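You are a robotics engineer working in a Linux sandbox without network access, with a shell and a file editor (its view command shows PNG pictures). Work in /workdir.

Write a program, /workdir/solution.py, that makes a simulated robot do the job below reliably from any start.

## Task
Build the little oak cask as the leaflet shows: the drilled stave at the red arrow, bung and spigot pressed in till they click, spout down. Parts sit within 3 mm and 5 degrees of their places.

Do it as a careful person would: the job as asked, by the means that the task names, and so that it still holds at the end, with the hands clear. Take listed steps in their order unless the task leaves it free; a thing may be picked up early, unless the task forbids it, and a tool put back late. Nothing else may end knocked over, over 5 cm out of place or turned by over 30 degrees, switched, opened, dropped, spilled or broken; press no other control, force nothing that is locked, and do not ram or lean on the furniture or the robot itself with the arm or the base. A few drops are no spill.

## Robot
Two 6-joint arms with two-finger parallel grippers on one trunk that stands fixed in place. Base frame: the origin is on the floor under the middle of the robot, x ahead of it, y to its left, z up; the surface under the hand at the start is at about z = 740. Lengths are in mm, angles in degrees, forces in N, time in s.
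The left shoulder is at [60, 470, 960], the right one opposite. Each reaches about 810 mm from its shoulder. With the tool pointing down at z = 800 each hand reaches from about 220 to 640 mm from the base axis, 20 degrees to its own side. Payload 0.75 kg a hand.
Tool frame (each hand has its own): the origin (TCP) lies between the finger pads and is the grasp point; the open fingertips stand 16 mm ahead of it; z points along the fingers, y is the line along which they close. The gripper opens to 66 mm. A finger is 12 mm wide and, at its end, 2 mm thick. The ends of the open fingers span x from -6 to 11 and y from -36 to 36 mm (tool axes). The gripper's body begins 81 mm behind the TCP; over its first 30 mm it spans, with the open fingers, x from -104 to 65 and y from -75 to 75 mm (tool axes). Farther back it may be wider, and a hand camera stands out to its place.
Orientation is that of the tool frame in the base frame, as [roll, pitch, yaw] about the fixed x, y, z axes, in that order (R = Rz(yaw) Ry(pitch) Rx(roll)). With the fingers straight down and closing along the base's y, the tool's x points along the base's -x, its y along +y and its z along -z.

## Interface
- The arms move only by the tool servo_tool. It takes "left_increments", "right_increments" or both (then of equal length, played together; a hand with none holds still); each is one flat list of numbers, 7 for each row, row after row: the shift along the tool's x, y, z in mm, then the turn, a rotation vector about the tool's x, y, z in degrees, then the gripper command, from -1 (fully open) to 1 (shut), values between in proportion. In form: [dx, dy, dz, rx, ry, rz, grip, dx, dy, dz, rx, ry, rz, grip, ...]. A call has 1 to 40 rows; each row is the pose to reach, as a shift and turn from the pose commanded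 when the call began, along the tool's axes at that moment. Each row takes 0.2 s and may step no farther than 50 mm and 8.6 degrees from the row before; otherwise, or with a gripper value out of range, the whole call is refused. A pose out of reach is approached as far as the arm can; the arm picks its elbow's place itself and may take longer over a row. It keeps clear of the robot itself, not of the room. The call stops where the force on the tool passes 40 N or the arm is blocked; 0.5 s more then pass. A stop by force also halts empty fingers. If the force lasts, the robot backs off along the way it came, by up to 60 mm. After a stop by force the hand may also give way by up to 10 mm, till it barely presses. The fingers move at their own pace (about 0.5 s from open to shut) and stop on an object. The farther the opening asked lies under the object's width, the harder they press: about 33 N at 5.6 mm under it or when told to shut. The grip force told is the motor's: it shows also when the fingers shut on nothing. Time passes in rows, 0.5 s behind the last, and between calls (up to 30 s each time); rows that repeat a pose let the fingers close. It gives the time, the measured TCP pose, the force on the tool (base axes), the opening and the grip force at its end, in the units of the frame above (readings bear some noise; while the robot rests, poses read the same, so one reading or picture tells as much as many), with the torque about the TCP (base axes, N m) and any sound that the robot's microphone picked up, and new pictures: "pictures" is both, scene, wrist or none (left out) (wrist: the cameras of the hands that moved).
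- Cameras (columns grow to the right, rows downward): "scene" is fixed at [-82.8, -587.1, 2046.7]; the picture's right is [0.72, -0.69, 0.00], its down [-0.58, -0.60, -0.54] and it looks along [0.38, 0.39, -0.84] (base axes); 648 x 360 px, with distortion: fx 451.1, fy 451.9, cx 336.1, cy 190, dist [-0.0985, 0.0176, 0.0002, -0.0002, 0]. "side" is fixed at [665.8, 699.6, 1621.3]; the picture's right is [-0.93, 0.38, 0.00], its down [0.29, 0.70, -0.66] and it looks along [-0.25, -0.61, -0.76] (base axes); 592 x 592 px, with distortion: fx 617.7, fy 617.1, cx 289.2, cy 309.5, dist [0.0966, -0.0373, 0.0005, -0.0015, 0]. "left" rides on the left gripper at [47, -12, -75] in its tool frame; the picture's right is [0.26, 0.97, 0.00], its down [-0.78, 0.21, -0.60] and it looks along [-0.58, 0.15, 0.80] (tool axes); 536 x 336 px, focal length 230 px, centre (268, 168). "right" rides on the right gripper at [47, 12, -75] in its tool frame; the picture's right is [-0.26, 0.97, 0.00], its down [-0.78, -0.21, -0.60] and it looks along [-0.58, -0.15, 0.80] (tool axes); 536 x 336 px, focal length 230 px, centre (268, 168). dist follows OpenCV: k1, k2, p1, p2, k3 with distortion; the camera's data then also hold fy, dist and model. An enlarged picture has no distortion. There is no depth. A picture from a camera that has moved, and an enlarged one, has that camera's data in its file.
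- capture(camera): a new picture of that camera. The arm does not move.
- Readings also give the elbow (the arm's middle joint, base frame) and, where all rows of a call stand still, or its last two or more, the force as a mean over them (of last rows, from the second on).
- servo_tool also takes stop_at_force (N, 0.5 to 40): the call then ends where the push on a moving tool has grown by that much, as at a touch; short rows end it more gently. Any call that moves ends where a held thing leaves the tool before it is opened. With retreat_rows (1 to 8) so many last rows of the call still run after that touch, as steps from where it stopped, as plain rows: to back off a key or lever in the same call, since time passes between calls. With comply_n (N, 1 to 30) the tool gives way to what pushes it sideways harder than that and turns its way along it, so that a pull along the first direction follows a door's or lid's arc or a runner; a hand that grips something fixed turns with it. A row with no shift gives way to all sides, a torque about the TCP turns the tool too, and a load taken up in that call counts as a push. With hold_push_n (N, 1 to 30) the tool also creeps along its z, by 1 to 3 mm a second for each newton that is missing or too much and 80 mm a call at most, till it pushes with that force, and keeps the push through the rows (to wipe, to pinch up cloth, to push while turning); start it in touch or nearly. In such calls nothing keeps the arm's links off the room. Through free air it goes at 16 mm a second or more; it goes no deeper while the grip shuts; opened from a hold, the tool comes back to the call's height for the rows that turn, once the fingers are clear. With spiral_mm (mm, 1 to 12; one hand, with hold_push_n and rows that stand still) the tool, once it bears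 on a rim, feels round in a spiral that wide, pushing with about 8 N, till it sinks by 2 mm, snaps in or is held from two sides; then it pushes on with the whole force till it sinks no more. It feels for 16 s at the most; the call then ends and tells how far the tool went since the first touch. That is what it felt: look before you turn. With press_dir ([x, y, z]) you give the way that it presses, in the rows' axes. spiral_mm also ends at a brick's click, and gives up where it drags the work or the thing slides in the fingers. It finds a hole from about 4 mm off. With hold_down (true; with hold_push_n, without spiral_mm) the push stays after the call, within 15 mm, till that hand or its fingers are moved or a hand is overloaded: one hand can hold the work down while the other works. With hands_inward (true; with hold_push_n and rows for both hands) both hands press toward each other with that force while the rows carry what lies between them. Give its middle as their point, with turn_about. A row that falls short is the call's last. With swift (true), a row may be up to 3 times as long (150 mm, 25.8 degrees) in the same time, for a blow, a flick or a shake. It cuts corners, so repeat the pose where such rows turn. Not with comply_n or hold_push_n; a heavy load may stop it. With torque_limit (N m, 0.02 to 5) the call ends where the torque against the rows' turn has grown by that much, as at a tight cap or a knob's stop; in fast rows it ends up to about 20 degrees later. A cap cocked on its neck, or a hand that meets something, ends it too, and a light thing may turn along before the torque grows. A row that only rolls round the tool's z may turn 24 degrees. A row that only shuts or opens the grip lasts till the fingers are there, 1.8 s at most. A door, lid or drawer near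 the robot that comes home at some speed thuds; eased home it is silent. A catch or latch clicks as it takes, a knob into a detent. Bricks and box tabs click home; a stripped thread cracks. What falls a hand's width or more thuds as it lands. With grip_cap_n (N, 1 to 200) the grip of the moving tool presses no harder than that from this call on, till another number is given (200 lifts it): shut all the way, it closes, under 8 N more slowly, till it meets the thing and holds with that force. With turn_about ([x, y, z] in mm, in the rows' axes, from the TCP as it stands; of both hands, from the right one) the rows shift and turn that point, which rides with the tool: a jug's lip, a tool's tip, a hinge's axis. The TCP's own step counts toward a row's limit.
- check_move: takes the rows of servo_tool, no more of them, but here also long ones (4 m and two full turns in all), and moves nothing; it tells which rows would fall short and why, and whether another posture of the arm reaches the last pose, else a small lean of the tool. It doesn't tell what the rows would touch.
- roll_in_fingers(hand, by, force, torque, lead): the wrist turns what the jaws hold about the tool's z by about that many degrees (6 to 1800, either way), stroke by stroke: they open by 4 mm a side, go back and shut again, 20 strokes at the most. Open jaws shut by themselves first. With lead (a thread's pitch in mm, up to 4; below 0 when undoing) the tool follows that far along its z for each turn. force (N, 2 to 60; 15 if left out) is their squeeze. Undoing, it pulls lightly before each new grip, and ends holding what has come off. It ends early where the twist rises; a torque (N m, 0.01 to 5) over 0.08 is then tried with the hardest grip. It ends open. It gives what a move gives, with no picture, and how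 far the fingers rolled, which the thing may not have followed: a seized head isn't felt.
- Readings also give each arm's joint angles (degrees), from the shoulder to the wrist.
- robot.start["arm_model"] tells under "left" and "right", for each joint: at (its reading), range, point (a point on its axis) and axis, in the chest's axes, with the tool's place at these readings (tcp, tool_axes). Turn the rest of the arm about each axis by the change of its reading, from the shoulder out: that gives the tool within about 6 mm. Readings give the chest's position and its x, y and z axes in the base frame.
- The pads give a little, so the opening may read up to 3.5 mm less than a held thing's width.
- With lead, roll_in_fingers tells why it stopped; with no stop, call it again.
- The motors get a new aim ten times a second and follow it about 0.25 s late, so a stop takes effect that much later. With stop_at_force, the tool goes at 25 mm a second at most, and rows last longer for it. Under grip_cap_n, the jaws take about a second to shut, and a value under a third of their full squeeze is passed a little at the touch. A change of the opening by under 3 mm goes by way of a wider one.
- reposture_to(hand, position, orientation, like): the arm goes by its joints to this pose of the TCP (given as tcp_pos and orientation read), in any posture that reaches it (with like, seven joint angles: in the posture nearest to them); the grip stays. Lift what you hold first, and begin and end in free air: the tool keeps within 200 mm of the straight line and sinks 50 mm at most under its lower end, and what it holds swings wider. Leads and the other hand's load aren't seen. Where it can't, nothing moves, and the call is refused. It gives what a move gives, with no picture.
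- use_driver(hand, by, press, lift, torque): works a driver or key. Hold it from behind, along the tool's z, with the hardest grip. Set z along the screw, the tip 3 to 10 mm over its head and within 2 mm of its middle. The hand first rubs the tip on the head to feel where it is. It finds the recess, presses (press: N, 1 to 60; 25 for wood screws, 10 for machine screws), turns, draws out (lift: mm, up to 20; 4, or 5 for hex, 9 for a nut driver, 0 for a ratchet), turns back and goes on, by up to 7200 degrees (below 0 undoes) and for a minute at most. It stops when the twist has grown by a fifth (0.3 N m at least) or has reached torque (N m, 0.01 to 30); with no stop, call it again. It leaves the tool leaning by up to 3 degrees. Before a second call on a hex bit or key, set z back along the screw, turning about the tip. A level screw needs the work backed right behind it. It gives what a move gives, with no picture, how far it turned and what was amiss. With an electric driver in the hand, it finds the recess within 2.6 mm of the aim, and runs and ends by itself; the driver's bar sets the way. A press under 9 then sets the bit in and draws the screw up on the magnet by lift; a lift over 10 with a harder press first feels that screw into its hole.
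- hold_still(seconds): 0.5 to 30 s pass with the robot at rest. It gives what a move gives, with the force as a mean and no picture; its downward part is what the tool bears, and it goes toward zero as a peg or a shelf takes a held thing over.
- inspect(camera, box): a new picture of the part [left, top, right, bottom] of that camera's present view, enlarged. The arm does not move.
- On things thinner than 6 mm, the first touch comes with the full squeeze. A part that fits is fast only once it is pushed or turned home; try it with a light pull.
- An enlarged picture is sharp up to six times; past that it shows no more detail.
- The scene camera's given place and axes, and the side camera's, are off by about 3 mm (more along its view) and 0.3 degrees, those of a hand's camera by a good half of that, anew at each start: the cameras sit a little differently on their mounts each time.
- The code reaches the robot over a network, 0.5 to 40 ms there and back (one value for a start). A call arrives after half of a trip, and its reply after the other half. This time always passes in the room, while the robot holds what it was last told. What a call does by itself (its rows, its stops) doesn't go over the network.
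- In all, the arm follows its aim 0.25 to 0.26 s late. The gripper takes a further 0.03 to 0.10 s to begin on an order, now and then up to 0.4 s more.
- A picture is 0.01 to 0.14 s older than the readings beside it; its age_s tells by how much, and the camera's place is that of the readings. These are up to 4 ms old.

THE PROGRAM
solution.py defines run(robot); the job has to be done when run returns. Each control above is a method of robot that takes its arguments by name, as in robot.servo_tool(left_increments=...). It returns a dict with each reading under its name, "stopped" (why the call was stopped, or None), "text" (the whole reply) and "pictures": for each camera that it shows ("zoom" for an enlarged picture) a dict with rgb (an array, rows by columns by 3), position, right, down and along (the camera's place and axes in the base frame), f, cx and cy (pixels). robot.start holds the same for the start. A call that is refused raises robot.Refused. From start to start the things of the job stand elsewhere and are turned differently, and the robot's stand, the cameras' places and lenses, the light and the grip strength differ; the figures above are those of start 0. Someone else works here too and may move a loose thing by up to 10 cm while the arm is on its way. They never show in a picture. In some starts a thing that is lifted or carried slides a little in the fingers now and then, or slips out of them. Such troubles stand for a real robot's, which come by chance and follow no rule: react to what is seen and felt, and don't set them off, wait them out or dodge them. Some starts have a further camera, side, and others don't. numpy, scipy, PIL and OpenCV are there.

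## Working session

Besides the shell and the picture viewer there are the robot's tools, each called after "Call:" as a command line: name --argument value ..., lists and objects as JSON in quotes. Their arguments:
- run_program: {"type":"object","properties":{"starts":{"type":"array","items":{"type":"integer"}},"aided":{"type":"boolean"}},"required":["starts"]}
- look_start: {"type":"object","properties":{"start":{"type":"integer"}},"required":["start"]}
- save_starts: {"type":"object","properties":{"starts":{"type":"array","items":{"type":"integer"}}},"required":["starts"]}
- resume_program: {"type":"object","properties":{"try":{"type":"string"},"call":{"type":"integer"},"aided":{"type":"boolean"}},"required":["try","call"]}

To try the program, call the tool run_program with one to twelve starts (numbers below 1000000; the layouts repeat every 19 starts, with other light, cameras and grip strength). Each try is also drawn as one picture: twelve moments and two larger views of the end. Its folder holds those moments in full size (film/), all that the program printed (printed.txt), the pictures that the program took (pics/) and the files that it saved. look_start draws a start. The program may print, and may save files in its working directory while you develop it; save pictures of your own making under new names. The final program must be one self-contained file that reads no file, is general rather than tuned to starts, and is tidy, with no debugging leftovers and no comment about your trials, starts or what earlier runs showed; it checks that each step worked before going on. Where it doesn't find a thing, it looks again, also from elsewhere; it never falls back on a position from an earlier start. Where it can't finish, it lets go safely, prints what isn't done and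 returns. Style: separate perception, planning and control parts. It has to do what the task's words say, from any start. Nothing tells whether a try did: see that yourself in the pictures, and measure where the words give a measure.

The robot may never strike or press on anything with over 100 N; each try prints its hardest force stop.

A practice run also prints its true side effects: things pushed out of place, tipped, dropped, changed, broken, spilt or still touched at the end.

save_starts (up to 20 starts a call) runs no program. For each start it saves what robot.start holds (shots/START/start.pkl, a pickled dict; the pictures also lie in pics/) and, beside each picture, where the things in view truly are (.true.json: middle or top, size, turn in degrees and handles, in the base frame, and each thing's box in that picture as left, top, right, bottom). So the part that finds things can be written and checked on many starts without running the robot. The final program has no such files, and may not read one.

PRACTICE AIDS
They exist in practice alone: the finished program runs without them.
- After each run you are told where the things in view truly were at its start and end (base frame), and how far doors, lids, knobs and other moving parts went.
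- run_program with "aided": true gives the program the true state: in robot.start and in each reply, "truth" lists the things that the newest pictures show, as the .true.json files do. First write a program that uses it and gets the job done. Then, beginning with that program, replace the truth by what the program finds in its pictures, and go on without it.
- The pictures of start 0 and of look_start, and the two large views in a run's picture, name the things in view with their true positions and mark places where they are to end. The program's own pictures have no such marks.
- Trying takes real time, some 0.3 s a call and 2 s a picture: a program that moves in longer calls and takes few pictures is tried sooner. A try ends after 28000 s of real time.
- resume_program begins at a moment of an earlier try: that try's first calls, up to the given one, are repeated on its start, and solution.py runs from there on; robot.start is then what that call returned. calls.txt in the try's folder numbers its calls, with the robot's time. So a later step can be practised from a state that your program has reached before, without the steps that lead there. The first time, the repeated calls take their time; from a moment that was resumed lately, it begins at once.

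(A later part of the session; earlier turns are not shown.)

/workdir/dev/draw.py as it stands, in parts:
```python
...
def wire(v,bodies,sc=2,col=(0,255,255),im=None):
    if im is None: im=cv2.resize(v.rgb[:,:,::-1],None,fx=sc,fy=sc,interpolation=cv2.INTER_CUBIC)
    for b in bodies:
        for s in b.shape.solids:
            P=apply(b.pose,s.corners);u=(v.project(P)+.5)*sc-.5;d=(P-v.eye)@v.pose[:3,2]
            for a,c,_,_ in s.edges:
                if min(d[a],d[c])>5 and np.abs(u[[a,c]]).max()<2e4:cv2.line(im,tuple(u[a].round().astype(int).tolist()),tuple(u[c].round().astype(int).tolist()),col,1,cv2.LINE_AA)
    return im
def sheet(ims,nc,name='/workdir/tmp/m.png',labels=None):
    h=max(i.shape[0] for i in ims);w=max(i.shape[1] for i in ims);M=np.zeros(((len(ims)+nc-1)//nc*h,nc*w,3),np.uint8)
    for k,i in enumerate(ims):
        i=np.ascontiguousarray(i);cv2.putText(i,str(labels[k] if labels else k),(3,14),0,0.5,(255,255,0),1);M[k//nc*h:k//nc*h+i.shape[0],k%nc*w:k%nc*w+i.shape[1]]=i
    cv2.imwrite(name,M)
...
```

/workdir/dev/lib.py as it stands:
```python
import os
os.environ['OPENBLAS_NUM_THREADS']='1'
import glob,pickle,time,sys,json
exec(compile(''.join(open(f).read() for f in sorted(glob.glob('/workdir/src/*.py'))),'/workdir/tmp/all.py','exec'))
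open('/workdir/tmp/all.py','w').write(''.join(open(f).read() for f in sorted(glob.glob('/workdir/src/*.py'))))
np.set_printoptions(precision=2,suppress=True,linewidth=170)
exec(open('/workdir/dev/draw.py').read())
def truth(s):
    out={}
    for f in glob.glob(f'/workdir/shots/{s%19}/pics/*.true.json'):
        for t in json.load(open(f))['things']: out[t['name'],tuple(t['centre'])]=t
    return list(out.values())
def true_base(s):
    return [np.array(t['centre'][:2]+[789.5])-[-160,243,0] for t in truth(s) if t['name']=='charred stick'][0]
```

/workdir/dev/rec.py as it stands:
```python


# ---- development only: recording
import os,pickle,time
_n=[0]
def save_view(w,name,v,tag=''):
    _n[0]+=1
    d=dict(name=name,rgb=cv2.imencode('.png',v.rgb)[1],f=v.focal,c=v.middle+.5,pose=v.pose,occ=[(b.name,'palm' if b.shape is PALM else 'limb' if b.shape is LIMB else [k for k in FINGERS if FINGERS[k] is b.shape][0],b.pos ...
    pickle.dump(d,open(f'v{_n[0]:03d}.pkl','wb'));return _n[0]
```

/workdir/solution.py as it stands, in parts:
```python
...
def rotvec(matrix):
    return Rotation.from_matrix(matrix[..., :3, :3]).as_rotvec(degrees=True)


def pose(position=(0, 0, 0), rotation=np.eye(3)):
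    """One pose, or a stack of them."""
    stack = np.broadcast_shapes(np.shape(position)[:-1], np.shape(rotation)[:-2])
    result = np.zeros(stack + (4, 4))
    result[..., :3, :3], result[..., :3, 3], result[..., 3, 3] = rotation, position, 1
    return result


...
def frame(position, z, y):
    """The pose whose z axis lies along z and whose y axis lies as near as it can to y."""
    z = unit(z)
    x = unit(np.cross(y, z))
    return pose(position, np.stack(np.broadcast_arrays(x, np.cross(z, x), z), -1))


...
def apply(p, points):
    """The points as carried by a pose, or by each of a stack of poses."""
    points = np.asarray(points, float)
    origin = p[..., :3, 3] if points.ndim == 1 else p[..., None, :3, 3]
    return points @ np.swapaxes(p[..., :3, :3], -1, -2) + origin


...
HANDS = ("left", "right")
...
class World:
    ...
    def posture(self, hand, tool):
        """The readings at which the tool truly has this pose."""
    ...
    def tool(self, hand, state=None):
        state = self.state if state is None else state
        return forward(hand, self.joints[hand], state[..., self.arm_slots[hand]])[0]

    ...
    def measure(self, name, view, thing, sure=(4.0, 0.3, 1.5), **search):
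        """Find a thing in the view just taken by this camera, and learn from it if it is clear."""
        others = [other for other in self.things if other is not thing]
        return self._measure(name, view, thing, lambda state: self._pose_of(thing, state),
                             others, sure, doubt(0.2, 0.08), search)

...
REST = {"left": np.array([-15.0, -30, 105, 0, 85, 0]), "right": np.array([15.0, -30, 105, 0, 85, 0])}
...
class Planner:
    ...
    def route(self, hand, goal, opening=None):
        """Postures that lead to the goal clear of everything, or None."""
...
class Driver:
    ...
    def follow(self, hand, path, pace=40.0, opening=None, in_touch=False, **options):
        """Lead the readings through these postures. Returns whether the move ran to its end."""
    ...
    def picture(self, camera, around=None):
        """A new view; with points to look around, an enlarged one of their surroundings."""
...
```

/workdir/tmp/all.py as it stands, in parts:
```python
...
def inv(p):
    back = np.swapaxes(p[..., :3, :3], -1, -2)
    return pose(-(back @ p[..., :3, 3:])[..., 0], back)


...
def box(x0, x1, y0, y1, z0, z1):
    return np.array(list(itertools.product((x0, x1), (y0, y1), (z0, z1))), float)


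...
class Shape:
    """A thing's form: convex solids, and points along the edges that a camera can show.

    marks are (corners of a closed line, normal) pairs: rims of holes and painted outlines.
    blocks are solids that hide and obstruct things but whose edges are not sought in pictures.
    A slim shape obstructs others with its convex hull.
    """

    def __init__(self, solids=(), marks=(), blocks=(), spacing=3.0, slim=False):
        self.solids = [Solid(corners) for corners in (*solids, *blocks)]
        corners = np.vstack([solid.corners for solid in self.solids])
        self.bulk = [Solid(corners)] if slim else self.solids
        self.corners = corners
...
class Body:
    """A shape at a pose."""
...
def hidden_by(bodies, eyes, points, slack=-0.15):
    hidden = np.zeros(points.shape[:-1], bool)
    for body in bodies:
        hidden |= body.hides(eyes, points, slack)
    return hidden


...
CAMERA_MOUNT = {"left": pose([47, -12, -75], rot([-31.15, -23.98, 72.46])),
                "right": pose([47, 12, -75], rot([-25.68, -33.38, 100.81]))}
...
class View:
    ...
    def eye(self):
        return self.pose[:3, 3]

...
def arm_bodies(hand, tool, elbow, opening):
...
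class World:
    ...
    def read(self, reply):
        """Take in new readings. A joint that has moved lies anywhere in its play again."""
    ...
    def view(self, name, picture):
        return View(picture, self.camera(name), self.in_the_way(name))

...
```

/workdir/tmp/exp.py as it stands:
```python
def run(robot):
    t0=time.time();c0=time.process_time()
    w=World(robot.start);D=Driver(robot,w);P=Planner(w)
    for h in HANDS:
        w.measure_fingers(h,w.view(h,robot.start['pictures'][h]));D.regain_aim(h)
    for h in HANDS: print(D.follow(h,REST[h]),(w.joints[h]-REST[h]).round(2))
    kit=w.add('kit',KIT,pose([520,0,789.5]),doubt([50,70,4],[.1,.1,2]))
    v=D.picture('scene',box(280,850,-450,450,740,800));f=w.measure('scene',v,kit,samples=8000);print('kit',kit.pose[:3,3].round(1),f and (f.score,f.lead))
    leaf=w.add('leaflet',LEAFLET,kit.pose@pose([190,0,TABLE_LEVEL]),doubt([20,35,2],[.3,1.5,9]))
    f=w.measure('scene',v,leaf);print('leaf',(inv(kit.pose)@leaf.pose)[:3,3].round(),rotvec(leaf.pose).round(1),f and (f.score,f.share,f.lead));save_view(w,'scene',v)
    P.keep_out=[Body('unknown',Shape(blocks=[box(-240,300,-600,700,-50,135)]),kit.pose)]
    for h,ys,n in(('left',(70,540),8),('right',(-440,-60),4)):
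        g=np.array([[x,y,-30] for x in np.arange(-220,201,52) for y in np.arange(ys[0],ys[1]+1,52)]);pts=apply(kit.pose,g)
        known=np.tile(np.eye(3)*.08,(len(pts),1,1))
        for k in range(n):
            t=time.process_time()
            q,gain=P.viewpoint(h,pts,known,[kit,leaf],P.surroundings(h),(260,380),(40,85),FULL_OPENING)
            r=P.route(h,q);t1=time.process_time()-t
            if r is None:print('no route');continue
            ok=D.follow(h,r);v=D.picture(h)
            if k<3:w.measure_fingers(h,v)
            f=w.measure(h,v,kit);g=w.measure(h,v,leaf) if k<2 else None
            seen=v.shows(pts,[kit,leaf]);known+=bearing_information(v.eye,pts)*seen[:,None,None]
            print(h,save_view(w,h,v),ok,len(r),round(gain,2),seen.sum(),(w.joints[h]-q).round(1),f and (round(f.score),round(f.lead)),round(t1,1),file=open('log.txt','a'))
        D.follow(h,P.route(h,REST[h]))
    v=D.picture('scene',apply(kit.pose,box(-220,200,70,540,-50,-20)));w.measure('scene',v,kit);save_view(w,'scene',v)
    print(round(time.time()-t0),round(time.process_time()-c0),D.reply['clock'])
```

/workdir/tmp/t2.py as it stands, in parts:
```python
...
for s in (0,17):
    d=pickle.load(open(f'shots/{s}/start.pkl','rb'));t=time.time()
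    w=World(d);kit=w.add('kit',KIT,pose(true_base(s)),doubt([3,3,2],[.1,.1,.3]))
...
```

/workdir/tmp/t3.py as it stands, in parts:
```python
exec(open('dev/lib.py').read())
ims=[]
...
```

View /workdir/tmp/m.png

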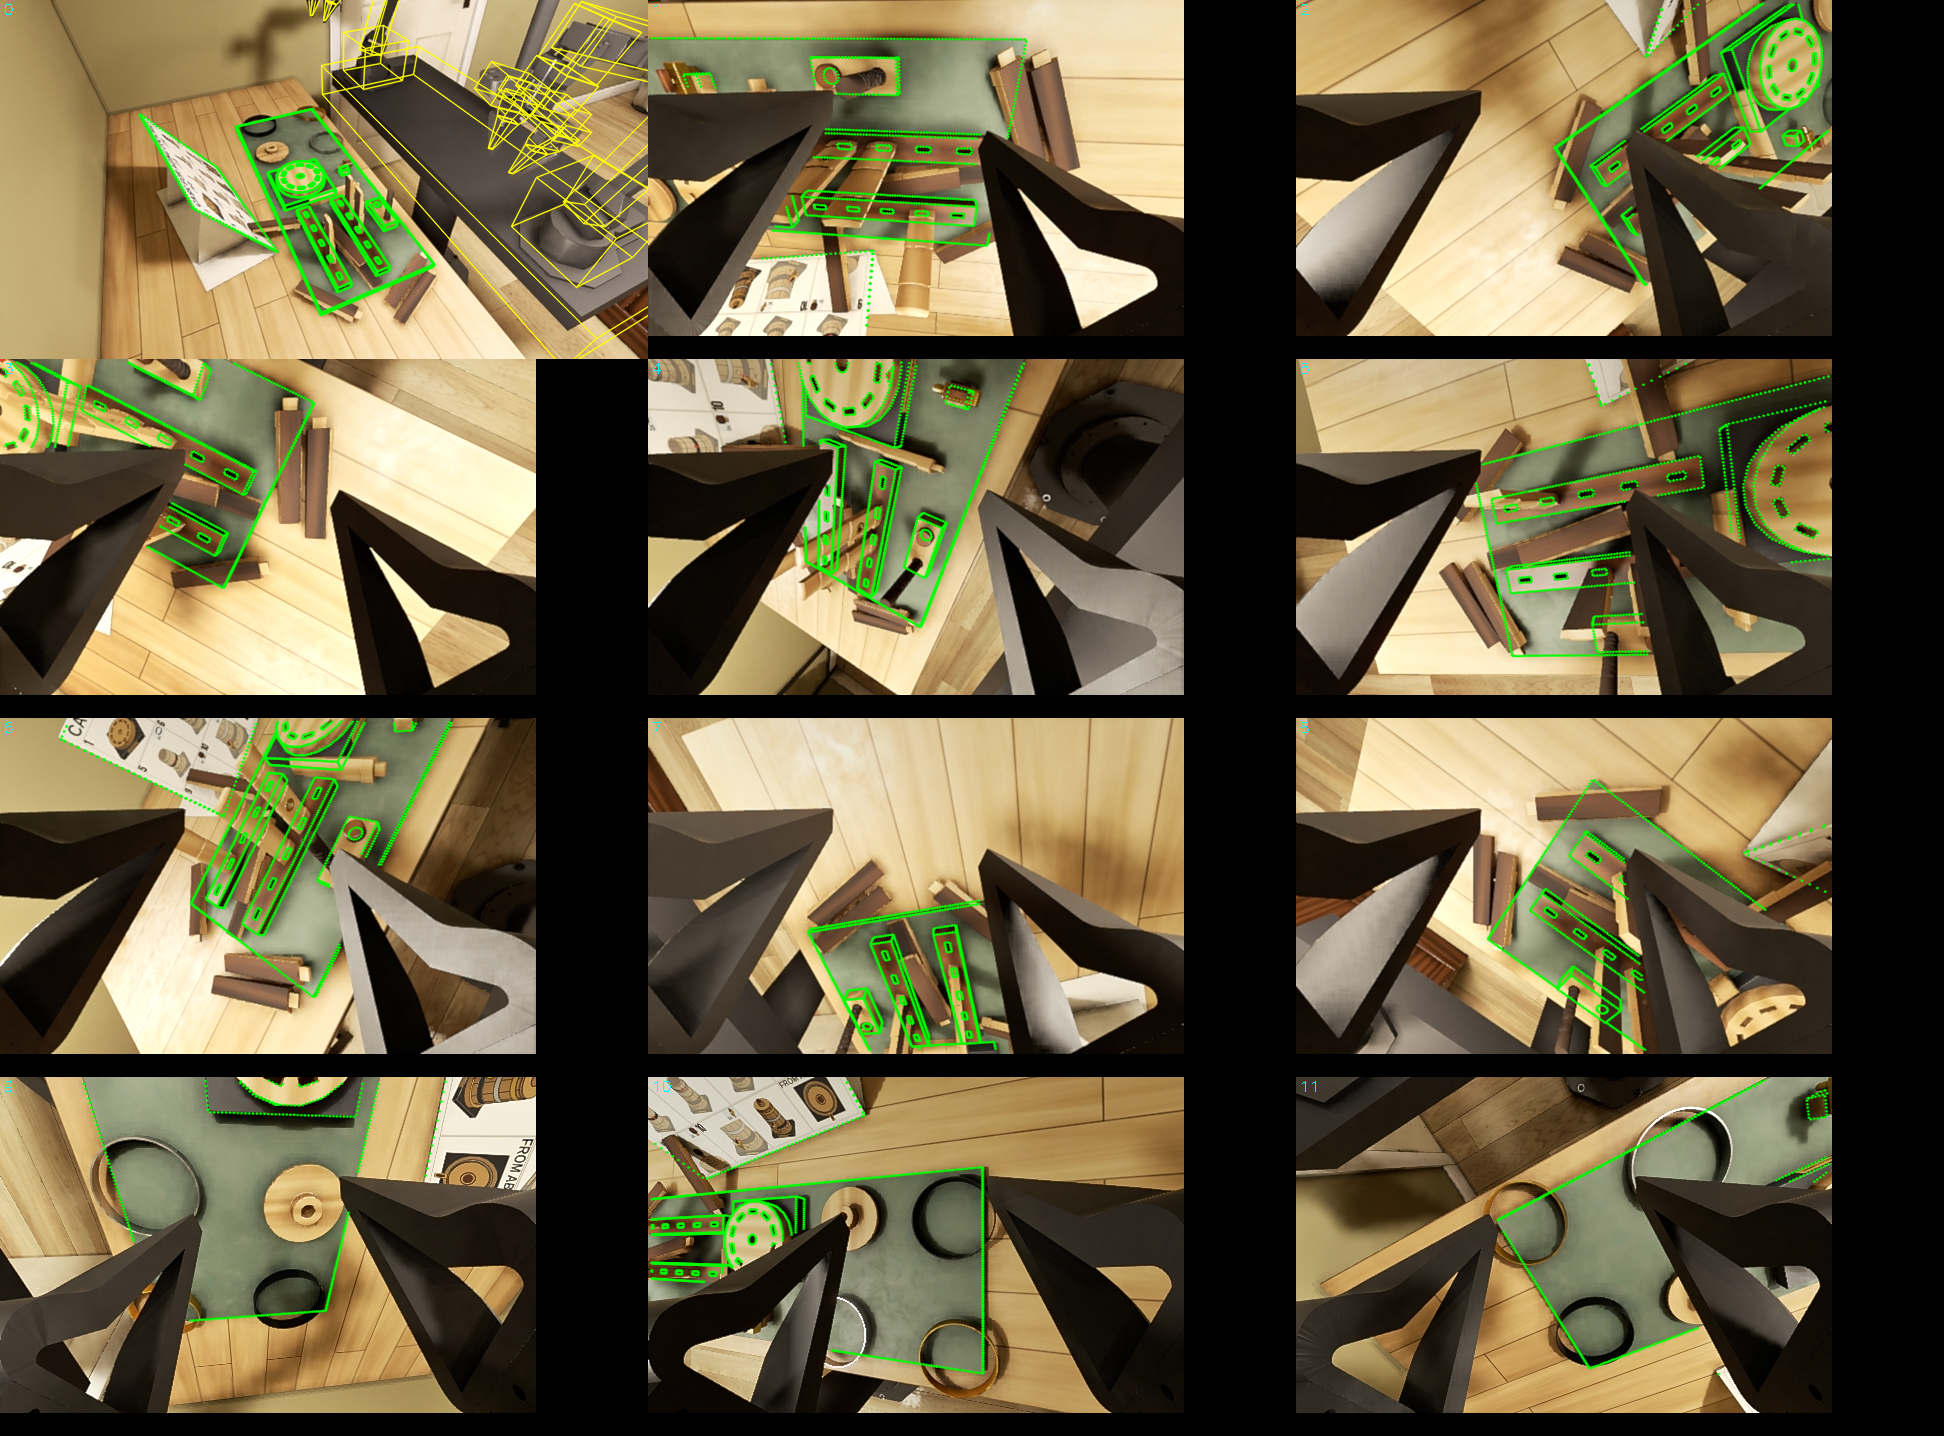

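```bash
cd /workdir; cat > tmp/t4.py <<'E'
exec(open('dev/lib.py').read())
u,v=np.meshgrid(np.arange(0,536,4),np.arange(0,336,4));P=np.stack([(u-268)/230,(v-168)/230,1+0*u],-1)*300
ims=[]
for o in(0,20,40,66):
    m=hidden_by(arm_bodies('left',inv(CAMERA_MOUNT['left']),Z,o)[1:3],np.zeros(3),P);print(o,1-m.mean());ims.append(cv2.resize((~m*255).astype(np.uint8),None,fx=2,fy=2)[...,None].repeat(3,2))
for s in(1,8,11,2):
    d=pickle.load(open(f'shots/{s}/start.pkl','rb'));w=World(d);v=w.view('side',d['pictures']['side'])
    ST=Body("stand", Shape(blocks=[box(-300, 170, -600, 600, 795, 835), box(10, 110, 420, 520, 835, 1000),box(10, 110, -520, -420, 835, 1000)]), np.eye(4))
    ims.append(wire(v,[ST],0.8))
sheet(ims,4)
E
python3 tmp/t4.py
```

```text
0 0.5146588486140725
20 0.5167022032693674
40 0.5893745557924662
66 0.666044776119403
```

View /workdir/tmp/m.png

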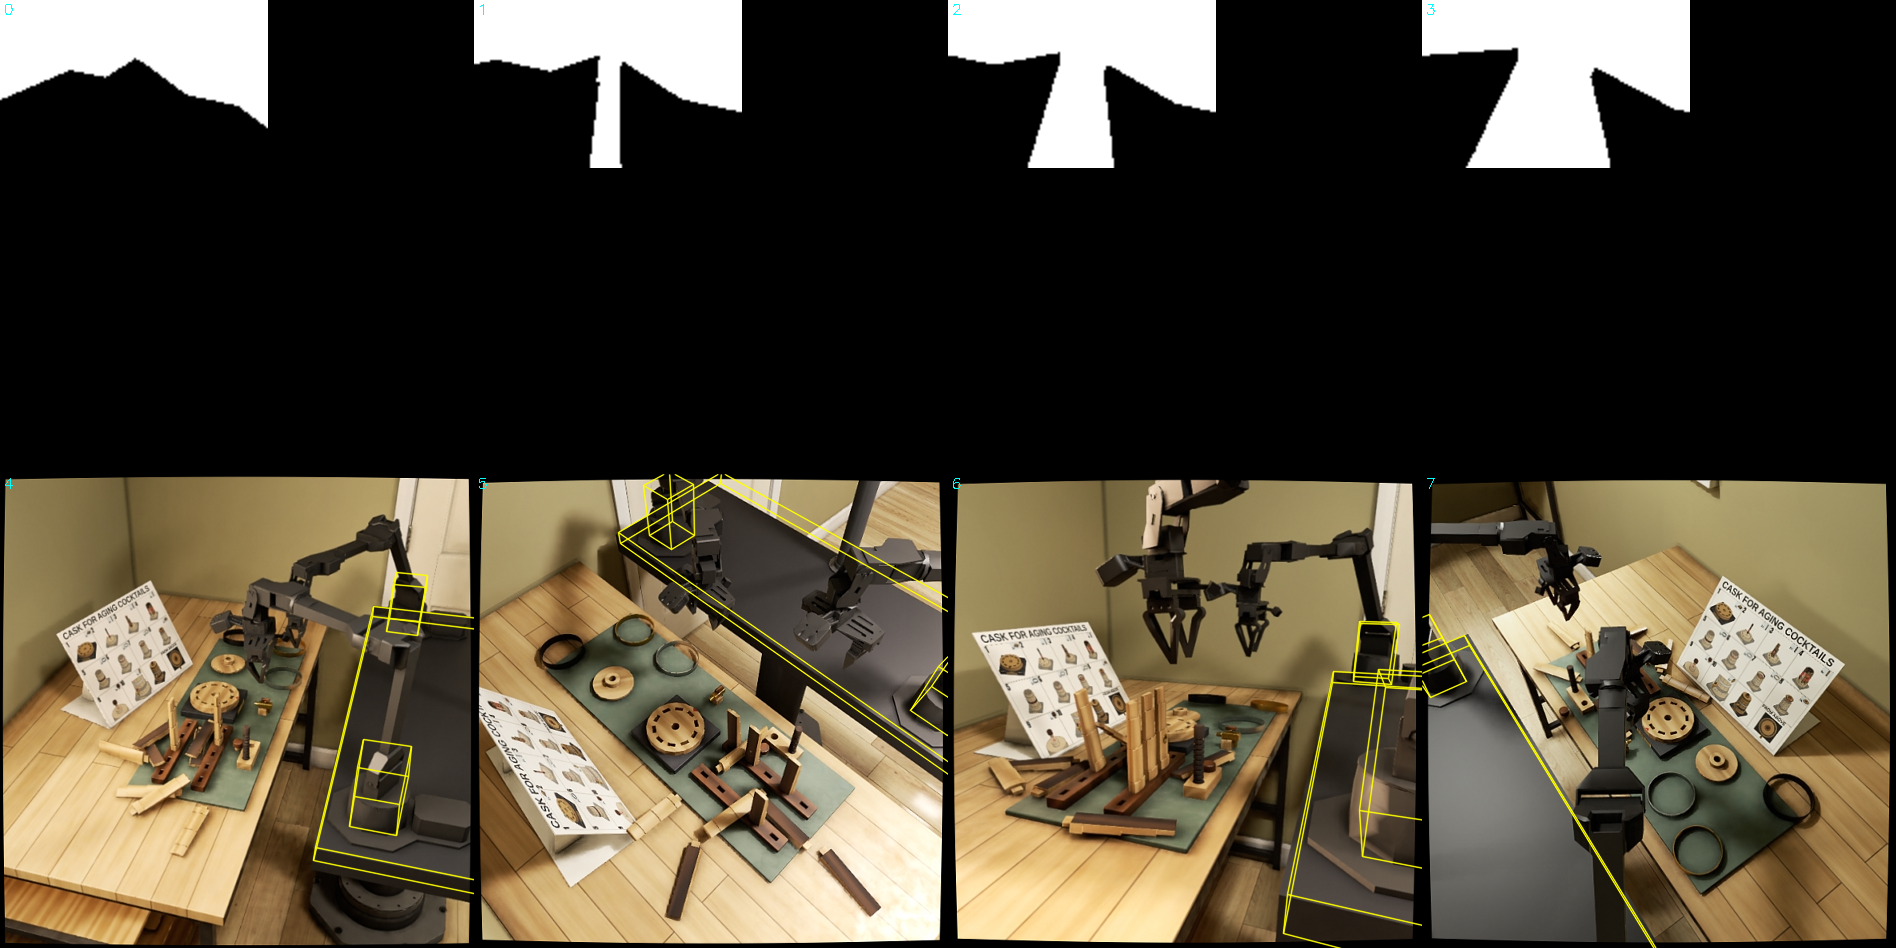

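```bash
cd /workdir; python3 - <<'E'
s=open('src/c_kit.py').read()
i=s.index('STAND = ')
s=s[:i]+'''STAND = Body("stand", Shape(blocks=[box(-300, 170, -600, 600, 770, 835), box(0, 120, 410, 530, 835, 1000),
                                    box(0, 120, -530, -410, 835, 1000)]), np.eye(4))
'''
open('src/c_kit.py','w').write(s)
s=open('tmp/exp.py').read()
s=s.replace("    print(round(time.time()-t0)","""    if 'side' in w.mounts:
        v=D.picture('side');w.measure('side',v,kit)
        D.follow('left',P.route('left',w.posture('left',frame([470,150,1000],[.3,-.3,-.9],[1,.5,0]))))
        for h in HANDS:
            v=D.picture('side',apply(w.tool(h),box(-70,50,-50,50,-200,20)));save_view(w,'side',v,h)
    print(round(time.time()-t0)""")
s=s.replace("for h in HANDS: print(D.follow(h,REST[h]),(w.joints[h]-REST[h]).round(2))","for h in HANDS: D.follow(h,REST[h])")
s=s.replace("print('kit',kit.pose[:3,3].round(1),f and (f.score,f.lead))","print('kit',kit.pose[:3,3].round(1),f and round(f.lead))").replace("print('leaf',(inv(kit.pose)@leaf.pose)[:3,3].round(),rotvec(leaf.pose).round(1),f and (f.score,f.share,f.lead))","print('leaf',f and round(f.lead))")
open('tmp/exp.py','w').write(s)
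E
cat src/*.py dev/rec.py tmp/exp.py > solution.py
```

```text
(no output)
```

Call:
run_program --starts '[0,1,2,4,6,7,9,14,15,16]'

```text
start 0: the program ran to its end; ended at 79 s after 36 calls; force stops 0; side effects: none; picture: runs/011_start0/film.png
truly, at the start (base frame, mm): tap stave middle [447.0, 170.0, 836.0], turned -90.0 degrees; oak stave middle [474.0, 140.0, 776.0], turned -72.0 degrees; oak stave middle [507.0, 350.0, 758.0], turned -176.0 degrees; oak stave middle [672.0, 308.0, 755.0], turned -89.0 degrees; oak stave middle [552.0, 224.0, 836.0], turned -90.0 degrees; oak stave middle [628.0, 254.0, 763.0], turned 154.0 degrees; oak stave middle [639.0, 70.0, 753.0], turned 31.0 degrees; oak stave middle [397.0, 364.0, 756.0], turned 121.0 degrees; oak stave middle [412.0, 404.0, 764.0], turned -169.0 degrees; oak stave middle [460.0, 228.0, 774.0], turned 80.0 degrees; iron hoop middle [566.0, -406.0, 760.0], turned 19.0 degrees; steel hoop middle [359.0, -115.0, 758.0], turned 96.0 degrees; brass hoop middle [355.0, -335.0, 758.0], turned -30.0 degrees; charred stick middle [358.0, 223.0, 813.0], turned -90.0 degrees; cask lid middle [600.0, -199.0, 766.0], turned -16.0 degrees; cork bung middle [321.0, 145.0, 764.0], turned -43.0 degrees
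truly, at the end (base frame, mm): tap stave middle [447.0, 170.0, 836.0], turned -90.0 degrees; oak stave middle [474.0, 140.0, 776.0], turned -72.0 degrees; oak stave middle [507.0, 350.0, 758.0], turned -176.0 degrees; oak stave middle [672.0, 308.0, 755.0], turned -89.0 degrees; oak stave middle [552.0, 224.0, 836.0], turned -90.0 degrees; oak stave middle [628.0, 254.0, 763.0], turned 154.0 degrees; oak stave middle [639.0, 70.0, 753.0], turned 31.0 degrees; oak stave middle [397.0, 364.0, 756.0], turned 121.0 degrees; oak stave middle [412.0, 404.0, 764.0], turned -169.0 degrees; oak stave middle [460.0, 228.0, 774.0], turned 80.0 degrees; iron hoop middle [566.0, -406.0, 760.0], turned 19.0 degrees; steel hoop middle [359.0, -115.0, 758.0], turned 96.0 degrees; brass hoop middle [355.0, -335.0, 758.0], turned -30.0 degrees; charred stick middle [358.0, 223.0, 813.0], turned -90.0 degrees; cask lid middle [600.0, -199.0, 766.0], turned -16.0 degrees; cork bung middle [321.0, 145.0, 764.0], turned -43.0 degrees
kit [516.8 -12.4 789.2] 103
leaf 53
120 13 79.2

start 1: the program ran to its end; ended at 78 s after 36 calls; force stops 0; side effects: none; picture: runs/011_start1/film.png
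truly, at the start (base frame, mm): tap stave middle [497.0, 220.0, 836.0], turned -90.0 degrees; oak stave middle [547.0, 223.0, 771.0], turned 178.0 degrees; oak stave middle [577.0, 464.0, 768.0], turned 139.0 degrees; oak stave middle [733.0, 326.0, 762.0], turned -88.0 degrees; oak stave middle [602.0, 274.0, 836.0], turned -90.0 degrees; oak stave middle [663.0, 299.0, 760.0], turned -141.0 degrees; oak stave middle [675.0, 240.0, 766.0], turned 164.0 degrees; oak stave middle [471.0, 536.0, 749.0], turned -5.0 degrees; oak stave middle [611.0, 449.0, 756.0], turned -79.0 degrees; oak stave middle [549.0, 243.0, 756.0], turned -168.0 degrees; iron hoop middle [601.0, -386.0, 759.0], turned 52.0 degrees; steel hoop middle [403.0, -165.0, 758.0], turned -122.0 degrees; brass hoop middle [426.0, -365.0, 758.0], turned 6.0 degrees; charred stick middle [408.0, 273.0, 813.0], turned -90.0 degrees; cask lid middle [592.0, -197.0, 766.0], turned -59.0 degrees; cork bung middle [445.0, 217.0, 764.0], turned -34.0 degrees
truly, at the end (base frame, mm): tap stave middle [497.0, 220.0, 836.0], turned -90.0 degrees; oak stave middle [547.0, 223.0, 771.0], turned 178.0 degrees; oak stave middle [577.0, 464.0, 768.0], turned 139.0 degrees; oak stave middle [733.0, 326.0, 762.0], turned -88.0 degrees; oak stave middle [602.0, 274.0, 836.0], turned -90.0 degrees; oak stave middle [663.0, 299.0, 760.0], turned -141.0 degrees; oak stave middle [675.0, 240.0, 766.0], turned 164.0 degrees; oak stave middle [471.0, 536.0, 749.0], turned -5.0 degrees; oak stave middle [611.0, 449.0, 756.0], turned -79.0 degrees; oak stave middle [549.0, 243.0, 756.0], turned -168.0 degrees; iron hoop middle [601.0, -386.0, 759.0], turned 52.0 degrees; steel hoop middle [403.0, -165.0, 758.0], turned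 -122.0 degrees; brass hoop middle [426.0, -365.0, 758.0], turned 6.0 degrees; charred stick middle [408.0, 273.0, 813.0], turned -90.0 degrees; cask lid middle [592.0, -197.0, 766.0], turned -59.0 degrees; cork bung middle [445.0, 217.0, 764.0], turned -34.0 degrees
kit [565.1  27.6 787.4] 161
leaf 36
120 12 78.1

start 2: the program ran to its end; ended at 86 s after 36 calls; force stops 0; side effects: none; picture: runs/011_start2/film.png
truly, at the start (base frame, mm): tap stave middle [447.0, 220.0, 836.0], turned -90.0 degrees; oak stave middle [401.0, 135.0, 756.0], turned -176.0 degrees; oak stave middle [614.0, 399.0, 768.0], turned -82.0 degrees; oak stave middle [606.0, 324.0, 756.0], turned -174.0 degrees; oak stave middle [500.0, 279.0, 756.0], turned 11.0 degrees; oak stave middle [667.0, 259.0, 755.0], turned -45.0 degrees; oak stave middle [637.0, 111.0, 757.0], turned -151.0 degrees; oak stave middle [446.0, 529.0, 749.0], turned 6.0 degrees; oak stave middle [447.0, 328.0, 836.0], turned -90.0 degrees; oak stave middle [352.0, 379.0, 758.0], turned 32.0 degrees; iron hoop middle [640.0, -321.0, 758.0], turned -70.0 degrees; steel hoop middle [401.0, -150.0, 758.0], turned -90.0 degrees; brass hoop middle [369.0, -300.0, 758.0], turned -13.0 degrees; charred stick middle [358.0, 273.0, 813.0], turned -90.0 degrees; cask lid middle [551.0, -145.0, 766.0], turned -90.0 degrees; cork bung middle [298.0, 231.0, 754.0], turned 41.0 degrees
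truly, at the end (base frame, mm): tap stave middle [447.0, 220.0, 836.0], turned -90.0 degrees; oak stave middle [401.0, 135.0, 756.0], turned -176.0 degrees; oak stave middle [614.0, 399.0, 768.0], turned -82.0 degrees; oak stave middle [606.0, 324.0, 756.0], turned -174.0 degrees; oak stave middle [500.0, 279.0, 756.0], turned 11.0 degrees; oak stave middle [667.0, 259.0, 755.0], turned -45.0 degrees; oak stave middle [637.0, 111.0, 757.0], turned -151.0 degrees; oak stave middle [446.0, 529.0, 749.0], turned 6.0 degrees; oak stave middle [447.0, 328.0, 836.0], turned -90.0 degrees; oak stave middle [352.0, 379.0, 758.0], turned 32.0 degrees; iron hoop middle [640.0, -321.0, 758.0], turned -70.0 degrees; steel hoop middle [401.0, -150.0, 758.0], turned -90.0 degrees; brass hoop middle [369.0, -300.0, 758.0], turned -13.0 degrees; charred stick middle [358.0, 273.0, 813.0], turned -90.0 degrees; cask lid middle [551.0, -145.0, 766.0], turned -90.0 degrees; cork bung middle [298.0, 231.0, 754.0], turned 41.0 degrees
kit [521.1  33.9 787.8] 48
leaf 28
124 12 85.6

start 4: the program ran to its end; ended at 83 s after 37 calls; force stops 0; side effects: none; picture: runs/011_start4/film.png
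truly, at the start (base frame, mm): tap stave middle [447.0, 220.0, 836.0], turned -90.0 degrees; oak stave middle [570.0, 230.0, 776.0], turned -71.0 degrees; oak stave middle [634.0, 492.0, 746.0], turned 89.0 degrees; oak stave middle [642.0, 479.0, 759.0], turned -179.0 degrees; oak stave middle [601.0, 372.0, 758.0], turned 15.0 degrees; oak stave middle [656.0, 313.0, 749.0], turned 5.0 degrees; oak stave middle [649.0, 161.0, 780.0], turned -85.0 degrees; oak stave middle [331.0, 470.0, 748.0], turned 81.0 degrees; oak stave middle [580.0, 336.0, 773.0], turned 80.0 degrees; oak stave middle [487.0, 362.0, 767.0], turned -178.0 degrees; iron hoop middle [610.0, -334.0, 758.0], turned 124.0 degrees; steel hoop middle [401.0, -150.0, 758.0], turned -90.0 degrees; brass hoop middle [338.0, -348.0, 756.0], turned -123.0 degrees; charred stick middle [358.0, 273.0, 813.0], turned -90.0 degrees; cask lid middle [582.0, -143.0, 766.0], turned -3.0 degrees; cork bung middle [381.0, 166.0, 762.0], turned -28.0 degrees
truly, at the end (base frame, mm): tap stave middle [447.0, 220.0, 836.0], turned -90.0 degrees; oak stave middle [570.0, 230.0, 776.0], turned -71.0 degrees; oak stave middle [634.0, 492.0, 746.0], turned 89.0 degrees; oak stave middle [642.0, 479.0, 759.0], turned -179.0 degrees; oak stave middle [601.0, 372.0, 758.0], turned 15.0 degrees; oak stave middle [656.0, 313.0, 749.0], turned 5.0 degrees; oak stave middle [649.0, 161.0, 780.0], turned -85.0 degrees; oak stave middle [331.0, 470.0, 748.0], turned 81.0 degrees; oak stave middle [580.0, 336.0, 773.0], turned 80.0 degrees; oak stave middle [487.0, 362.0, 767.0], turned -178.0 degrees; iron hoop middle [610.0, -334.0, 758.0], turned 124.0 degrees; steel hoop middle [401.0, -150.0, 758.0], turned -90.0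 degrees; brass hoop middle [338.0, -348.0, 756.0], turned -123.0 degrees; charred stick middle [358.0, 273.0, 813.0], turned -90.0 degrees; cask lid middle [582.0, -143.0, 766.0], turned -3.0 degrees; cork bung middle [381.0, 166.0, 762.0], turned -28.0 degrees
kit [520.4  31.1 788. ] 121
leaf 40
119 12 82.3

start 6: the program ran to its end; ended at 77 s after 36 calls; force stops 0; side effects: none; picture: runs/011_start6/film.png
truly, at the start (base frame, mm): tap stave middle [447.0, 270.0, 836.0], turned -90.0 degrees; oak stave middle [461.0, 225.0, 776.0], turned -83.0 degrees; oak stave middle [730.0, 508.0, 746.0], turned 100.0 degrees; oak stave middle [711.0, 449.0, 749.0], turned -76.0 degrees; oak stave middle [646.0, 318.0, 752.0], turned 148.0 degrees; oak stave middle [587.0, 270.0, 778.0], turned 64.0 degrees; oak stave middle [552.0, 216.0, 836.0], turned -90.0 degrees; oak stave middle [544.0, 484.0, 758.0], turned -63.0 degrees; oak stave middle [592.0, 335.0, 771.0], turned 80.0 degrees; oak stave middle [447.0, 324.0, 836.0], turned -90.0 degrees; iron hoop middle [562.0, -315.0, 760.0], turned -105.0 degrees; steel hoop middle [349.0, -61.0, 758.0], turned -179.0 degrees; brass hoop middle [355.0, -236.0, 758.0], turned -84.0 degrees; charred stick middle [358.0, 323.0, 813.0], turned -90.0 degrees; cask lid middle [495.0, -84.0, 766.0], turned -1.0 degrees; cork bung middle [399.0, 299.0, 764.0], turned 61.0 degrees
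truly, at the end (base frame, mm): tap stave middle [447.0, 270.0, 836.0], turned -90.0 degrees; oak stave middle [461.0, 225.0, 776.0], turned -83.0 degrees; oak stave middle [730.0, 508.0, 746.0], turned 100.0 degrees; oak stave middle [711.0, 449.0, 749.0], turned -76.0 degrees; oak stave middle [646.0, 318.0, 752.0], turned 148.0 degrees; oak stave middle [587.0, 270.0, 778.0], turned 64.0 degrees; oak stave middle [552.0, 216.0, 836.0], turned -90.0 degrees; oak stave middle [544.0, 484.0, 758.0], turned -63.0 degrees; oak stave middle [592.0, 335.0, 771.0], turned 80.0 degrees; oak stave middle [447.0, 324.0, 836.0], turned -90.0 degrees; iron hoop middle [562.0, -315.0, 760.0], turned -105.0 degrees; steel hoop middle [349.0, -61.0, 758.0], turned -179.0 degrees; brass hoop middle [355.0, -236.0, 758.0], turned -84.0 degrees; charred stick middle [358.0, 323.0, 813.0], turned -90.0 degrees; cask lid middle [495.0, -84.0, 766.0], turned -1.0 degrees; cork bung middle [399.0, 299.0, 764.0], turned 61.0 degrees
kit [516.9  80.2 786.5] 66
leaf 28
111 12 76.4

start 7: the program ran to its end; ended at 72 s after 36 calls; force stops 0; side effects: none; picture: runs/011_start7/film.png
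truly, at the start (base frame, mm): tap stave middle [447.0, 120.0, 836.0], turned -90.0 degrees; oak stave middle [386.0, 65.0, 763.0], turned 153.0 degrees; oak stave middle [697.0, 307.0, 748.0], turned 112.0 degrees; oak stave middle [701.0, 288.0, 762.0], turned -9.0 degrees; oak stave middle [552.0, 174.0, 836.0], turned -90.0 degrees; oak stave middle [611.0, 113.0, 756.0], turned -165.0 degrees; oak stave middle [569.0, 96.0, 776.0], turned -55.0 degrees; oak stave middle [397.0, 266.0, 756.0], turned -169.0 degrees; oak stave middle [447.0, 228.0, 836.0], turned -90.0 degrees; oak stave middle [544.0, 275.0, 776.0], turned -32.0 degrees; iron hoop middle [624.0, -394.0, 760.0], turned -100.0 degrees; steel hoop middle [343.0, -217.0, 758.0], turned -109.0 degrees; brass hoop middle [372.0, -466.0, 758.0], turned -69.0 degrees; charred stick middle [358.0, 173.0, 813.0], turned -90.0 degrees; cask lid middle [551.0, -245.0, 766.0], turned -90.0 degrees; cork bung middle [297.0, 91.0, 754.0], turned 29.0 degrees
truly, at the end (base frame, mm): tap stave middle [447.0, 120.0, 836.0], turned -90.0 degrees; oak stave middle [386.0, 65.0, 763.0], turned 153.0 degrees; oak stave middle [697.0, 307.0, 748.0], turned 112.0 degrees; oak stave middle [701.0, 288.0, 762.0], turned -9.0 degrees; oak stave middle [552.0, 174.0, 836.0], turned -90.0 degrees; oak stave middle [611.0, 113.0, 756.0], turned -165.0 degrees; oak stave middle [569.0, 96.0, 776.0], turned -55.0 degrees; oak stave middle [397.0, 266.0, 756.0], turned -169.0 degrees; oak stave middle [447.0, 228.0, 836.0], turned -90.0 degrees; oak stave middle [544.0, 275.0, 776.0], turned -32.0 degrees; iron hoop middle [624.0, -394.0, 760.0], turned -100.0 degrees; steel hoop middle [343.0, -217.0, 758.0], turned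 -109.0 degrees; brass hoop middle [372.0, -466.0, 758.0], turned -69.0 degrees; charred stick middle [358.0, 173.0, 813.0], turned -90.0 degrees; cask lid middle [551.0, -245.0, 766.0], turned -90.0 degrees; cork bung middle [297.0, 91.0, 754.0], turned 29.0 degrees
kit [519.8 -72.2 790.7] 80
leaf 28
107 12 71.8

start 9: the program ran to its end; ended at 87 s after 36 calls; force stops 0; side effects: none; picture: runs/011_start9/film.png
truly, at the start (base frame, mm): tap stave middle [397.0, 120.0, 836.0], turned -90.0 degrees; oak stave middle [471.0, 142.0, 773.0], turned 134.0 degrees; oak stave middle [380.0, 369.0, 763.0], turned 132.0 degrees; oak stave middle [558.0, 228.0, 756.0], turned -173.0 degrees; oak stave middle [654.0, 133.0, 772.0], turned -105.0 degrees; oak stave middle [502.0, 120.0, 836.0], turned -90.0 degrees; oak stave middle [652.0, 41.0, 769.0], turned -50.0 degrees; oak stave middle [367.0, 379.0, 746.0], turned -88.0 degrees; oak stave middle [365.0, 276.0, 774.0], turned 108.0 degrees; oak stave middle [397.0, 174.0, 836.0], turned -90.0 degrees; iron hoop middle [548.0, -441.0, 759.0], turned 82.0 degrees; steel hoop middle [323.0, -265.0, 758.0], turned -86.0 degrees; brass hoop middle [340.0, -488.0, 757.0], turned -142.0 degrees; charred stick middle [308.0, 173.0, 813.0], turned -90.0 degrees; cask lid middle [522.0, -253.0, 766.0], turned 138.0 degrees; cork bung middle [308.0, 117.0, 771.0], turned -90.0 degrees
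truly, at the end (base frame, mm): tap stave middle [397.0, 120.0, 836.0], turned -90.0 degrees; oak stave middle [471.0, 142.0, 773.0], turned 134.0 degrees; oak stave middle [380.0, 369.0, 763.0], turned 132.0 degrees; oak stave middle [558.0, 228.0, 756.0], turned -173.0 degrees; oak stave middle [654.0, 133.0, 772.0], turned -105.0 degrees; oak stave middle [502.0, 120.0, 836.0], turned -90.0 degrees; oak stave middle [652.0, 41.0, 769.0], turned -50.0 degrees; oak stave middle [367.0, 379.0, 746.0], turned -88.0 degrees; oak stave middle [365.0, 276.0, 774.0], turned 108.0 degrees; oak stave middle [397.0, 174.0, 836.0], turned -90.0 degrees; iron hoop middle [548.0, -441.0, 759.0], turned 82.0 degrees; steel hoop middle [323.0, -265.0, 758.0], turned -86.0 degrees; brass hoop middle [340.0, -488.0, 757.0], turned -142.0 degrees; charred stick middle [308.0, 173.0, 813.0], turned -90.0 degrees; cask lid middle [522.0, -253.0, 766.0], turned 138.0 degrees; cork bung middle [308.0, 117.0, 771.0], turned -90.0 degrees
kit [468.  -71.8 791.4] 98
leaf 48
112 11 86.5

start 14: the program ran to its end; ended at 74 s after 36 calls; force stops 0; side effects: none; picture: runs/011_start14/film.png
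truly, at the start (base frame, mm): tap stave middle [505.0, 179.0, 838.0], turned -90.0 degrees; oak stave middle [475.0, 125.0, 784.0], turned -38.0 degrees; oak stave middle [555.0, 306.0, 756.0], turned -174.0 degrees; oak stave middle [689.0, 404.0, 749.0], turned 41.0 degrees; oak stave middle [673.0, 196.0, 756.0], turned -167.0 degrees; oak stave middle [537.0, 147.0, 756.0], turned -179.0 degrees; oak stave middle [602.0, 116.0, 836.0], turned -90.0 degrees; oak stave middle [440.0, 433.0, 755.0], turned 12.0 degrees; oak stave middle [526.0, 270.0, 773.0], turned 83.0 degrees; oak stave middle [497.0, 224.0, 836.0], turned -90.0 degrees; iron hoop middle [640.0, -408.0, 758.0], turned -68.0 degrees; steel hoop middle [391.0, -139.0, 758.0], turned -71.0 degrees; brass hoop middle [424.0, -371.0, 758.0], turned -30.0 degrees; charred stick middle [408.0, 223.0, 813.0], turned -90.0 degrees; cask lid middle [567.0, -182.0, 766.0], turned -103.0 degrees; cork bung middle [374.0, 130.0, 763.0], turned -65.0 degrees
truly, at the end (base frame, mm): tap stave middle [505.0, 179.0, 838.0], turned -90.0 degrees; oak stave middle [475.0, 125.0, 784.0], turned -38.0 degrees; oak stave middle [555.0, 306.0, 756.0], turned -174.0 degrees; oak stave middle [689.0, 404.0, 749.0], turned 41.0 degrees; oak stave middle [673.0, 196.0, 756.0], turned -167.0 degrees; oak stave middle [537.0, 147.0, 756.0], turned -179.0 degrees; oak stave middle [602.0, 116.0, 836.0], turned -90.0 degrees; oak stave middle [440.0, 433.0, 755.0], turned 12.0 degrees; oak stave middle [526.0, 270.0, 773.0], turned 83.0 degrees; oak stave middle [497.0, 224.0, 836.0], turned -90.0 degrees; iron hoop middle [640.0, -408.0, 758.0], turned -68.0 degrees; steel hoop middle [391.0, -139.0, 758.0], turned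 -71.0 degrees; brass hoop middle [424.0, -371.0, 758.0], turned -30.0 degrees; charred stick middle [408.0, 223.0, 813.0], turned -90.0 degrees; cask lid middle [567.0, -182.0, 766.0], turned -103.0 degrees; cork bung middle [374.0, 130.0, 763.0], turned -65.0 degrees
kit [562.4 -17.6 788.9] 93
leaf 62
109 12 74.0

start 15: the program ran to its end; ended at 86 s after 37 calls; force stops 0; side effects: none; picture: runs/011_start15/film.png
truly, at the start (base frame, mm): tap stave middle [497.0, 220.0, 836.0], turned -90.0 degrees; oak stave middle [547.0, 237.0, 758.0], turned 10.0 degrees; oak stave middle [605.0, 434.0, 756.0], turned -89.0 degrees; oak stave middle [653.0, 431.0, 775.0], turned -11.0 degrees; oak stave middle [602.0, 274.0, 836.0], turned -90.0 degrees; oak stave middle [674.0, 257.0, 756.0], turned 170.0 degrees; oak stave middle [602.0, 166.0, 836.0], turned -90.0 degrees; oak stave middle [584.0, 434.0, 772.0], turned -39.0 degrees; oak stave middle [449.0, 320.0, 756.0], turned 179.0 degrees; oak stave middle [599.0, 337.0, 776.0], turned -94.0 degrees; iron hoop middle [661.0, -283.0, 760.0], turned -7.0 degrees; steel hoop middle [451.0, -150.0, 758.0], turned -90.0 degrees; brass hoop middle [451.0, -350.0, 758.0], turned 73.0 degrees; charred stick middle [408.0, 273.0, 813.0], turned -90.0 degrees; cask lid middle [601.0, -145.0, 766.0], turned -90.0 degrees; cork bung middle [408.0, 217.0, 771.0], turned -90.0 degrees
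truly, at the end (base frame, mm): tap stave middle [497.0, 220.0, 836.0], turned -90.0 degrees; oak stave middle [547.0, 237.0, 758.0], turned 10.0 degrees; oak stave middle [605.0, 434.0, 756.0], turned -89.0 degrees; oak stave middle [653.0, 431.0, 775.0], turned -11.0 degrees; oak stave middle [602.0, 274.0, 836.0], turned -90.0 degrees; oak stave middle [674.0, 257.0, 756.0], turned 170.0 degrees; oak stave middle [602.0, 166.0, 836.0], turned -90.0 degrees; oak stave middle [584.0, 434.0, 772.0], turned -39.0 degrees; oak stave middle [449.0, 320.0, 756.0], turned 179.0 degrees; oak stave middle [599.0, 337.0, 776.0], turned -94.0 degrees; iron hoop middle [661.0, -283.0, 760.0], turned -7.0 degrees; steel hoop middle [451.0, -150.0, 758.0], turned -90.0 degrees; brass hoop middle [451.0, -350.0, 758.0], turned 73.0 degrees; charred stick middle [408.0, 273.0, 813.0], turned -90.0 degrees; cask lid middle [601.0, -145.0, 766.0], turned -90.0 degrees; cork bung middle [408.0, 217.0, 771.0], turned -90.0 degrees
kit [571.8  32.5 788.6] 139
leaf 75
110 12 85.5

start 16: the program ran to its end; ended at 90 s after 38 calls; force stops 0; side effects: none; picture: runs/011_start16/film.png
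truly, at the start (base frame, mm): tap stave middle [447.0, 220.0, 836.0], turned -90.0 degrees; oak stave middle [578.0, 124.0, 767.0], turned -94.0 degrees; oak stave middle [701.0, 443.0, 746.0], turned 141.0 degrees; oak stave middle [741.0, 376.0, 749.0], turned -60.0 degrees; oak stave middle [630.0, 353.0, 758.0], turned 4.0 degrees; oak stave middle [552.0, 220.0, 836.0], turned -90.0 degrees; oak stave middle [703.0, 175.0, 806.0], turned 103.0 degrees; oak stave middle [280.0, 402.0, 749.0], turned 128.0 degrees; oak stave middle [501.0, 315.0, 756.0], turned -167.0 degrees; oak stave middle [548.0, 260.0, 777.0], turned -76.0 degrees; iron hoop middle [580.0, -310.0, 760.0], turned -87.0 degrees; steel hoop middle [401.0, -150.0, 758.0], turned -90.0 degrees; brass hoop middle [356.0, -374.0, 755.0], turned 174.0 degrees; charred stick middle [358.0, 273.0, 813.0], turned -90.0 degrees; cask lid middle [551.0, -145.0, 766.0], turned -90.0 degrees; cork bung middle [325.0, 166.0, 764.0], turned -1.0 degrees
truly, at the end (base frame, mm): tap stave middle [447.0, 220.0, 836.0], turned -90.0 degrees; oak stave middle [578.0, 124.0, 767.0], turned -94.0 degrees; oak stave middle [701.0, 443.0, 746.0], turned 141.0 degrees; oak stave middle [741.0, 376.0, 749.0], turned -60.0 degrees; oak stave middle [630.0, 353.0, 758.0], turned 4.0 degrees; oak stave middle [552.0, 220.0, 836.0], turned -90.0 degrees; oak stave middle [703.0, 175.0, 806.0], turned 103.0 degrees; oak stave middle [280.0, 402.0, 749.0], turned 128.0 degrees; oak stave middle [501.0, 315.0, 756.0], turned -167.0 degrees; oak stave middle [548.0, 260.0, 777.0], turned -76.0 degrees; iron hoop middle [580.0, -310.0, 760.0], turned -87.0 degrees; steel hoop middle [401.0, -150.0, 758.0], turned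 -90.0 degrees; brass hoop middle [356.0, -374.0, 755.0], turned 174.0 degrees; charred stick middle [358.0, 273.0, 813.0], turned -90.0 degrees; cask lid middle [551.0, -145.0, 766.0], turned -90.0 degrees; cork bung middle [325.0, 166.0, 764.0], turned -1.0 degrees
kit [513.7  32.5 790.7] 133
leaf 74
128 12 90.0
```

```bash
cd /workdir; grep -c None runs/011*/log.txt
```

```text
runs/011_start0/log.txt:1
runs/011_start1/log.txt:0
runs/011_start14/log.txt:0
runs/011_start15/log.txt:2
runs/011_start16/log.txt:0
runs/011_start2/log.txt:0
runs/011_start4/log.txt:0
runs/011_start6/log.txt:0
runs/011_start7/log.txt:0
runs/011_start9/log.txt:0
```

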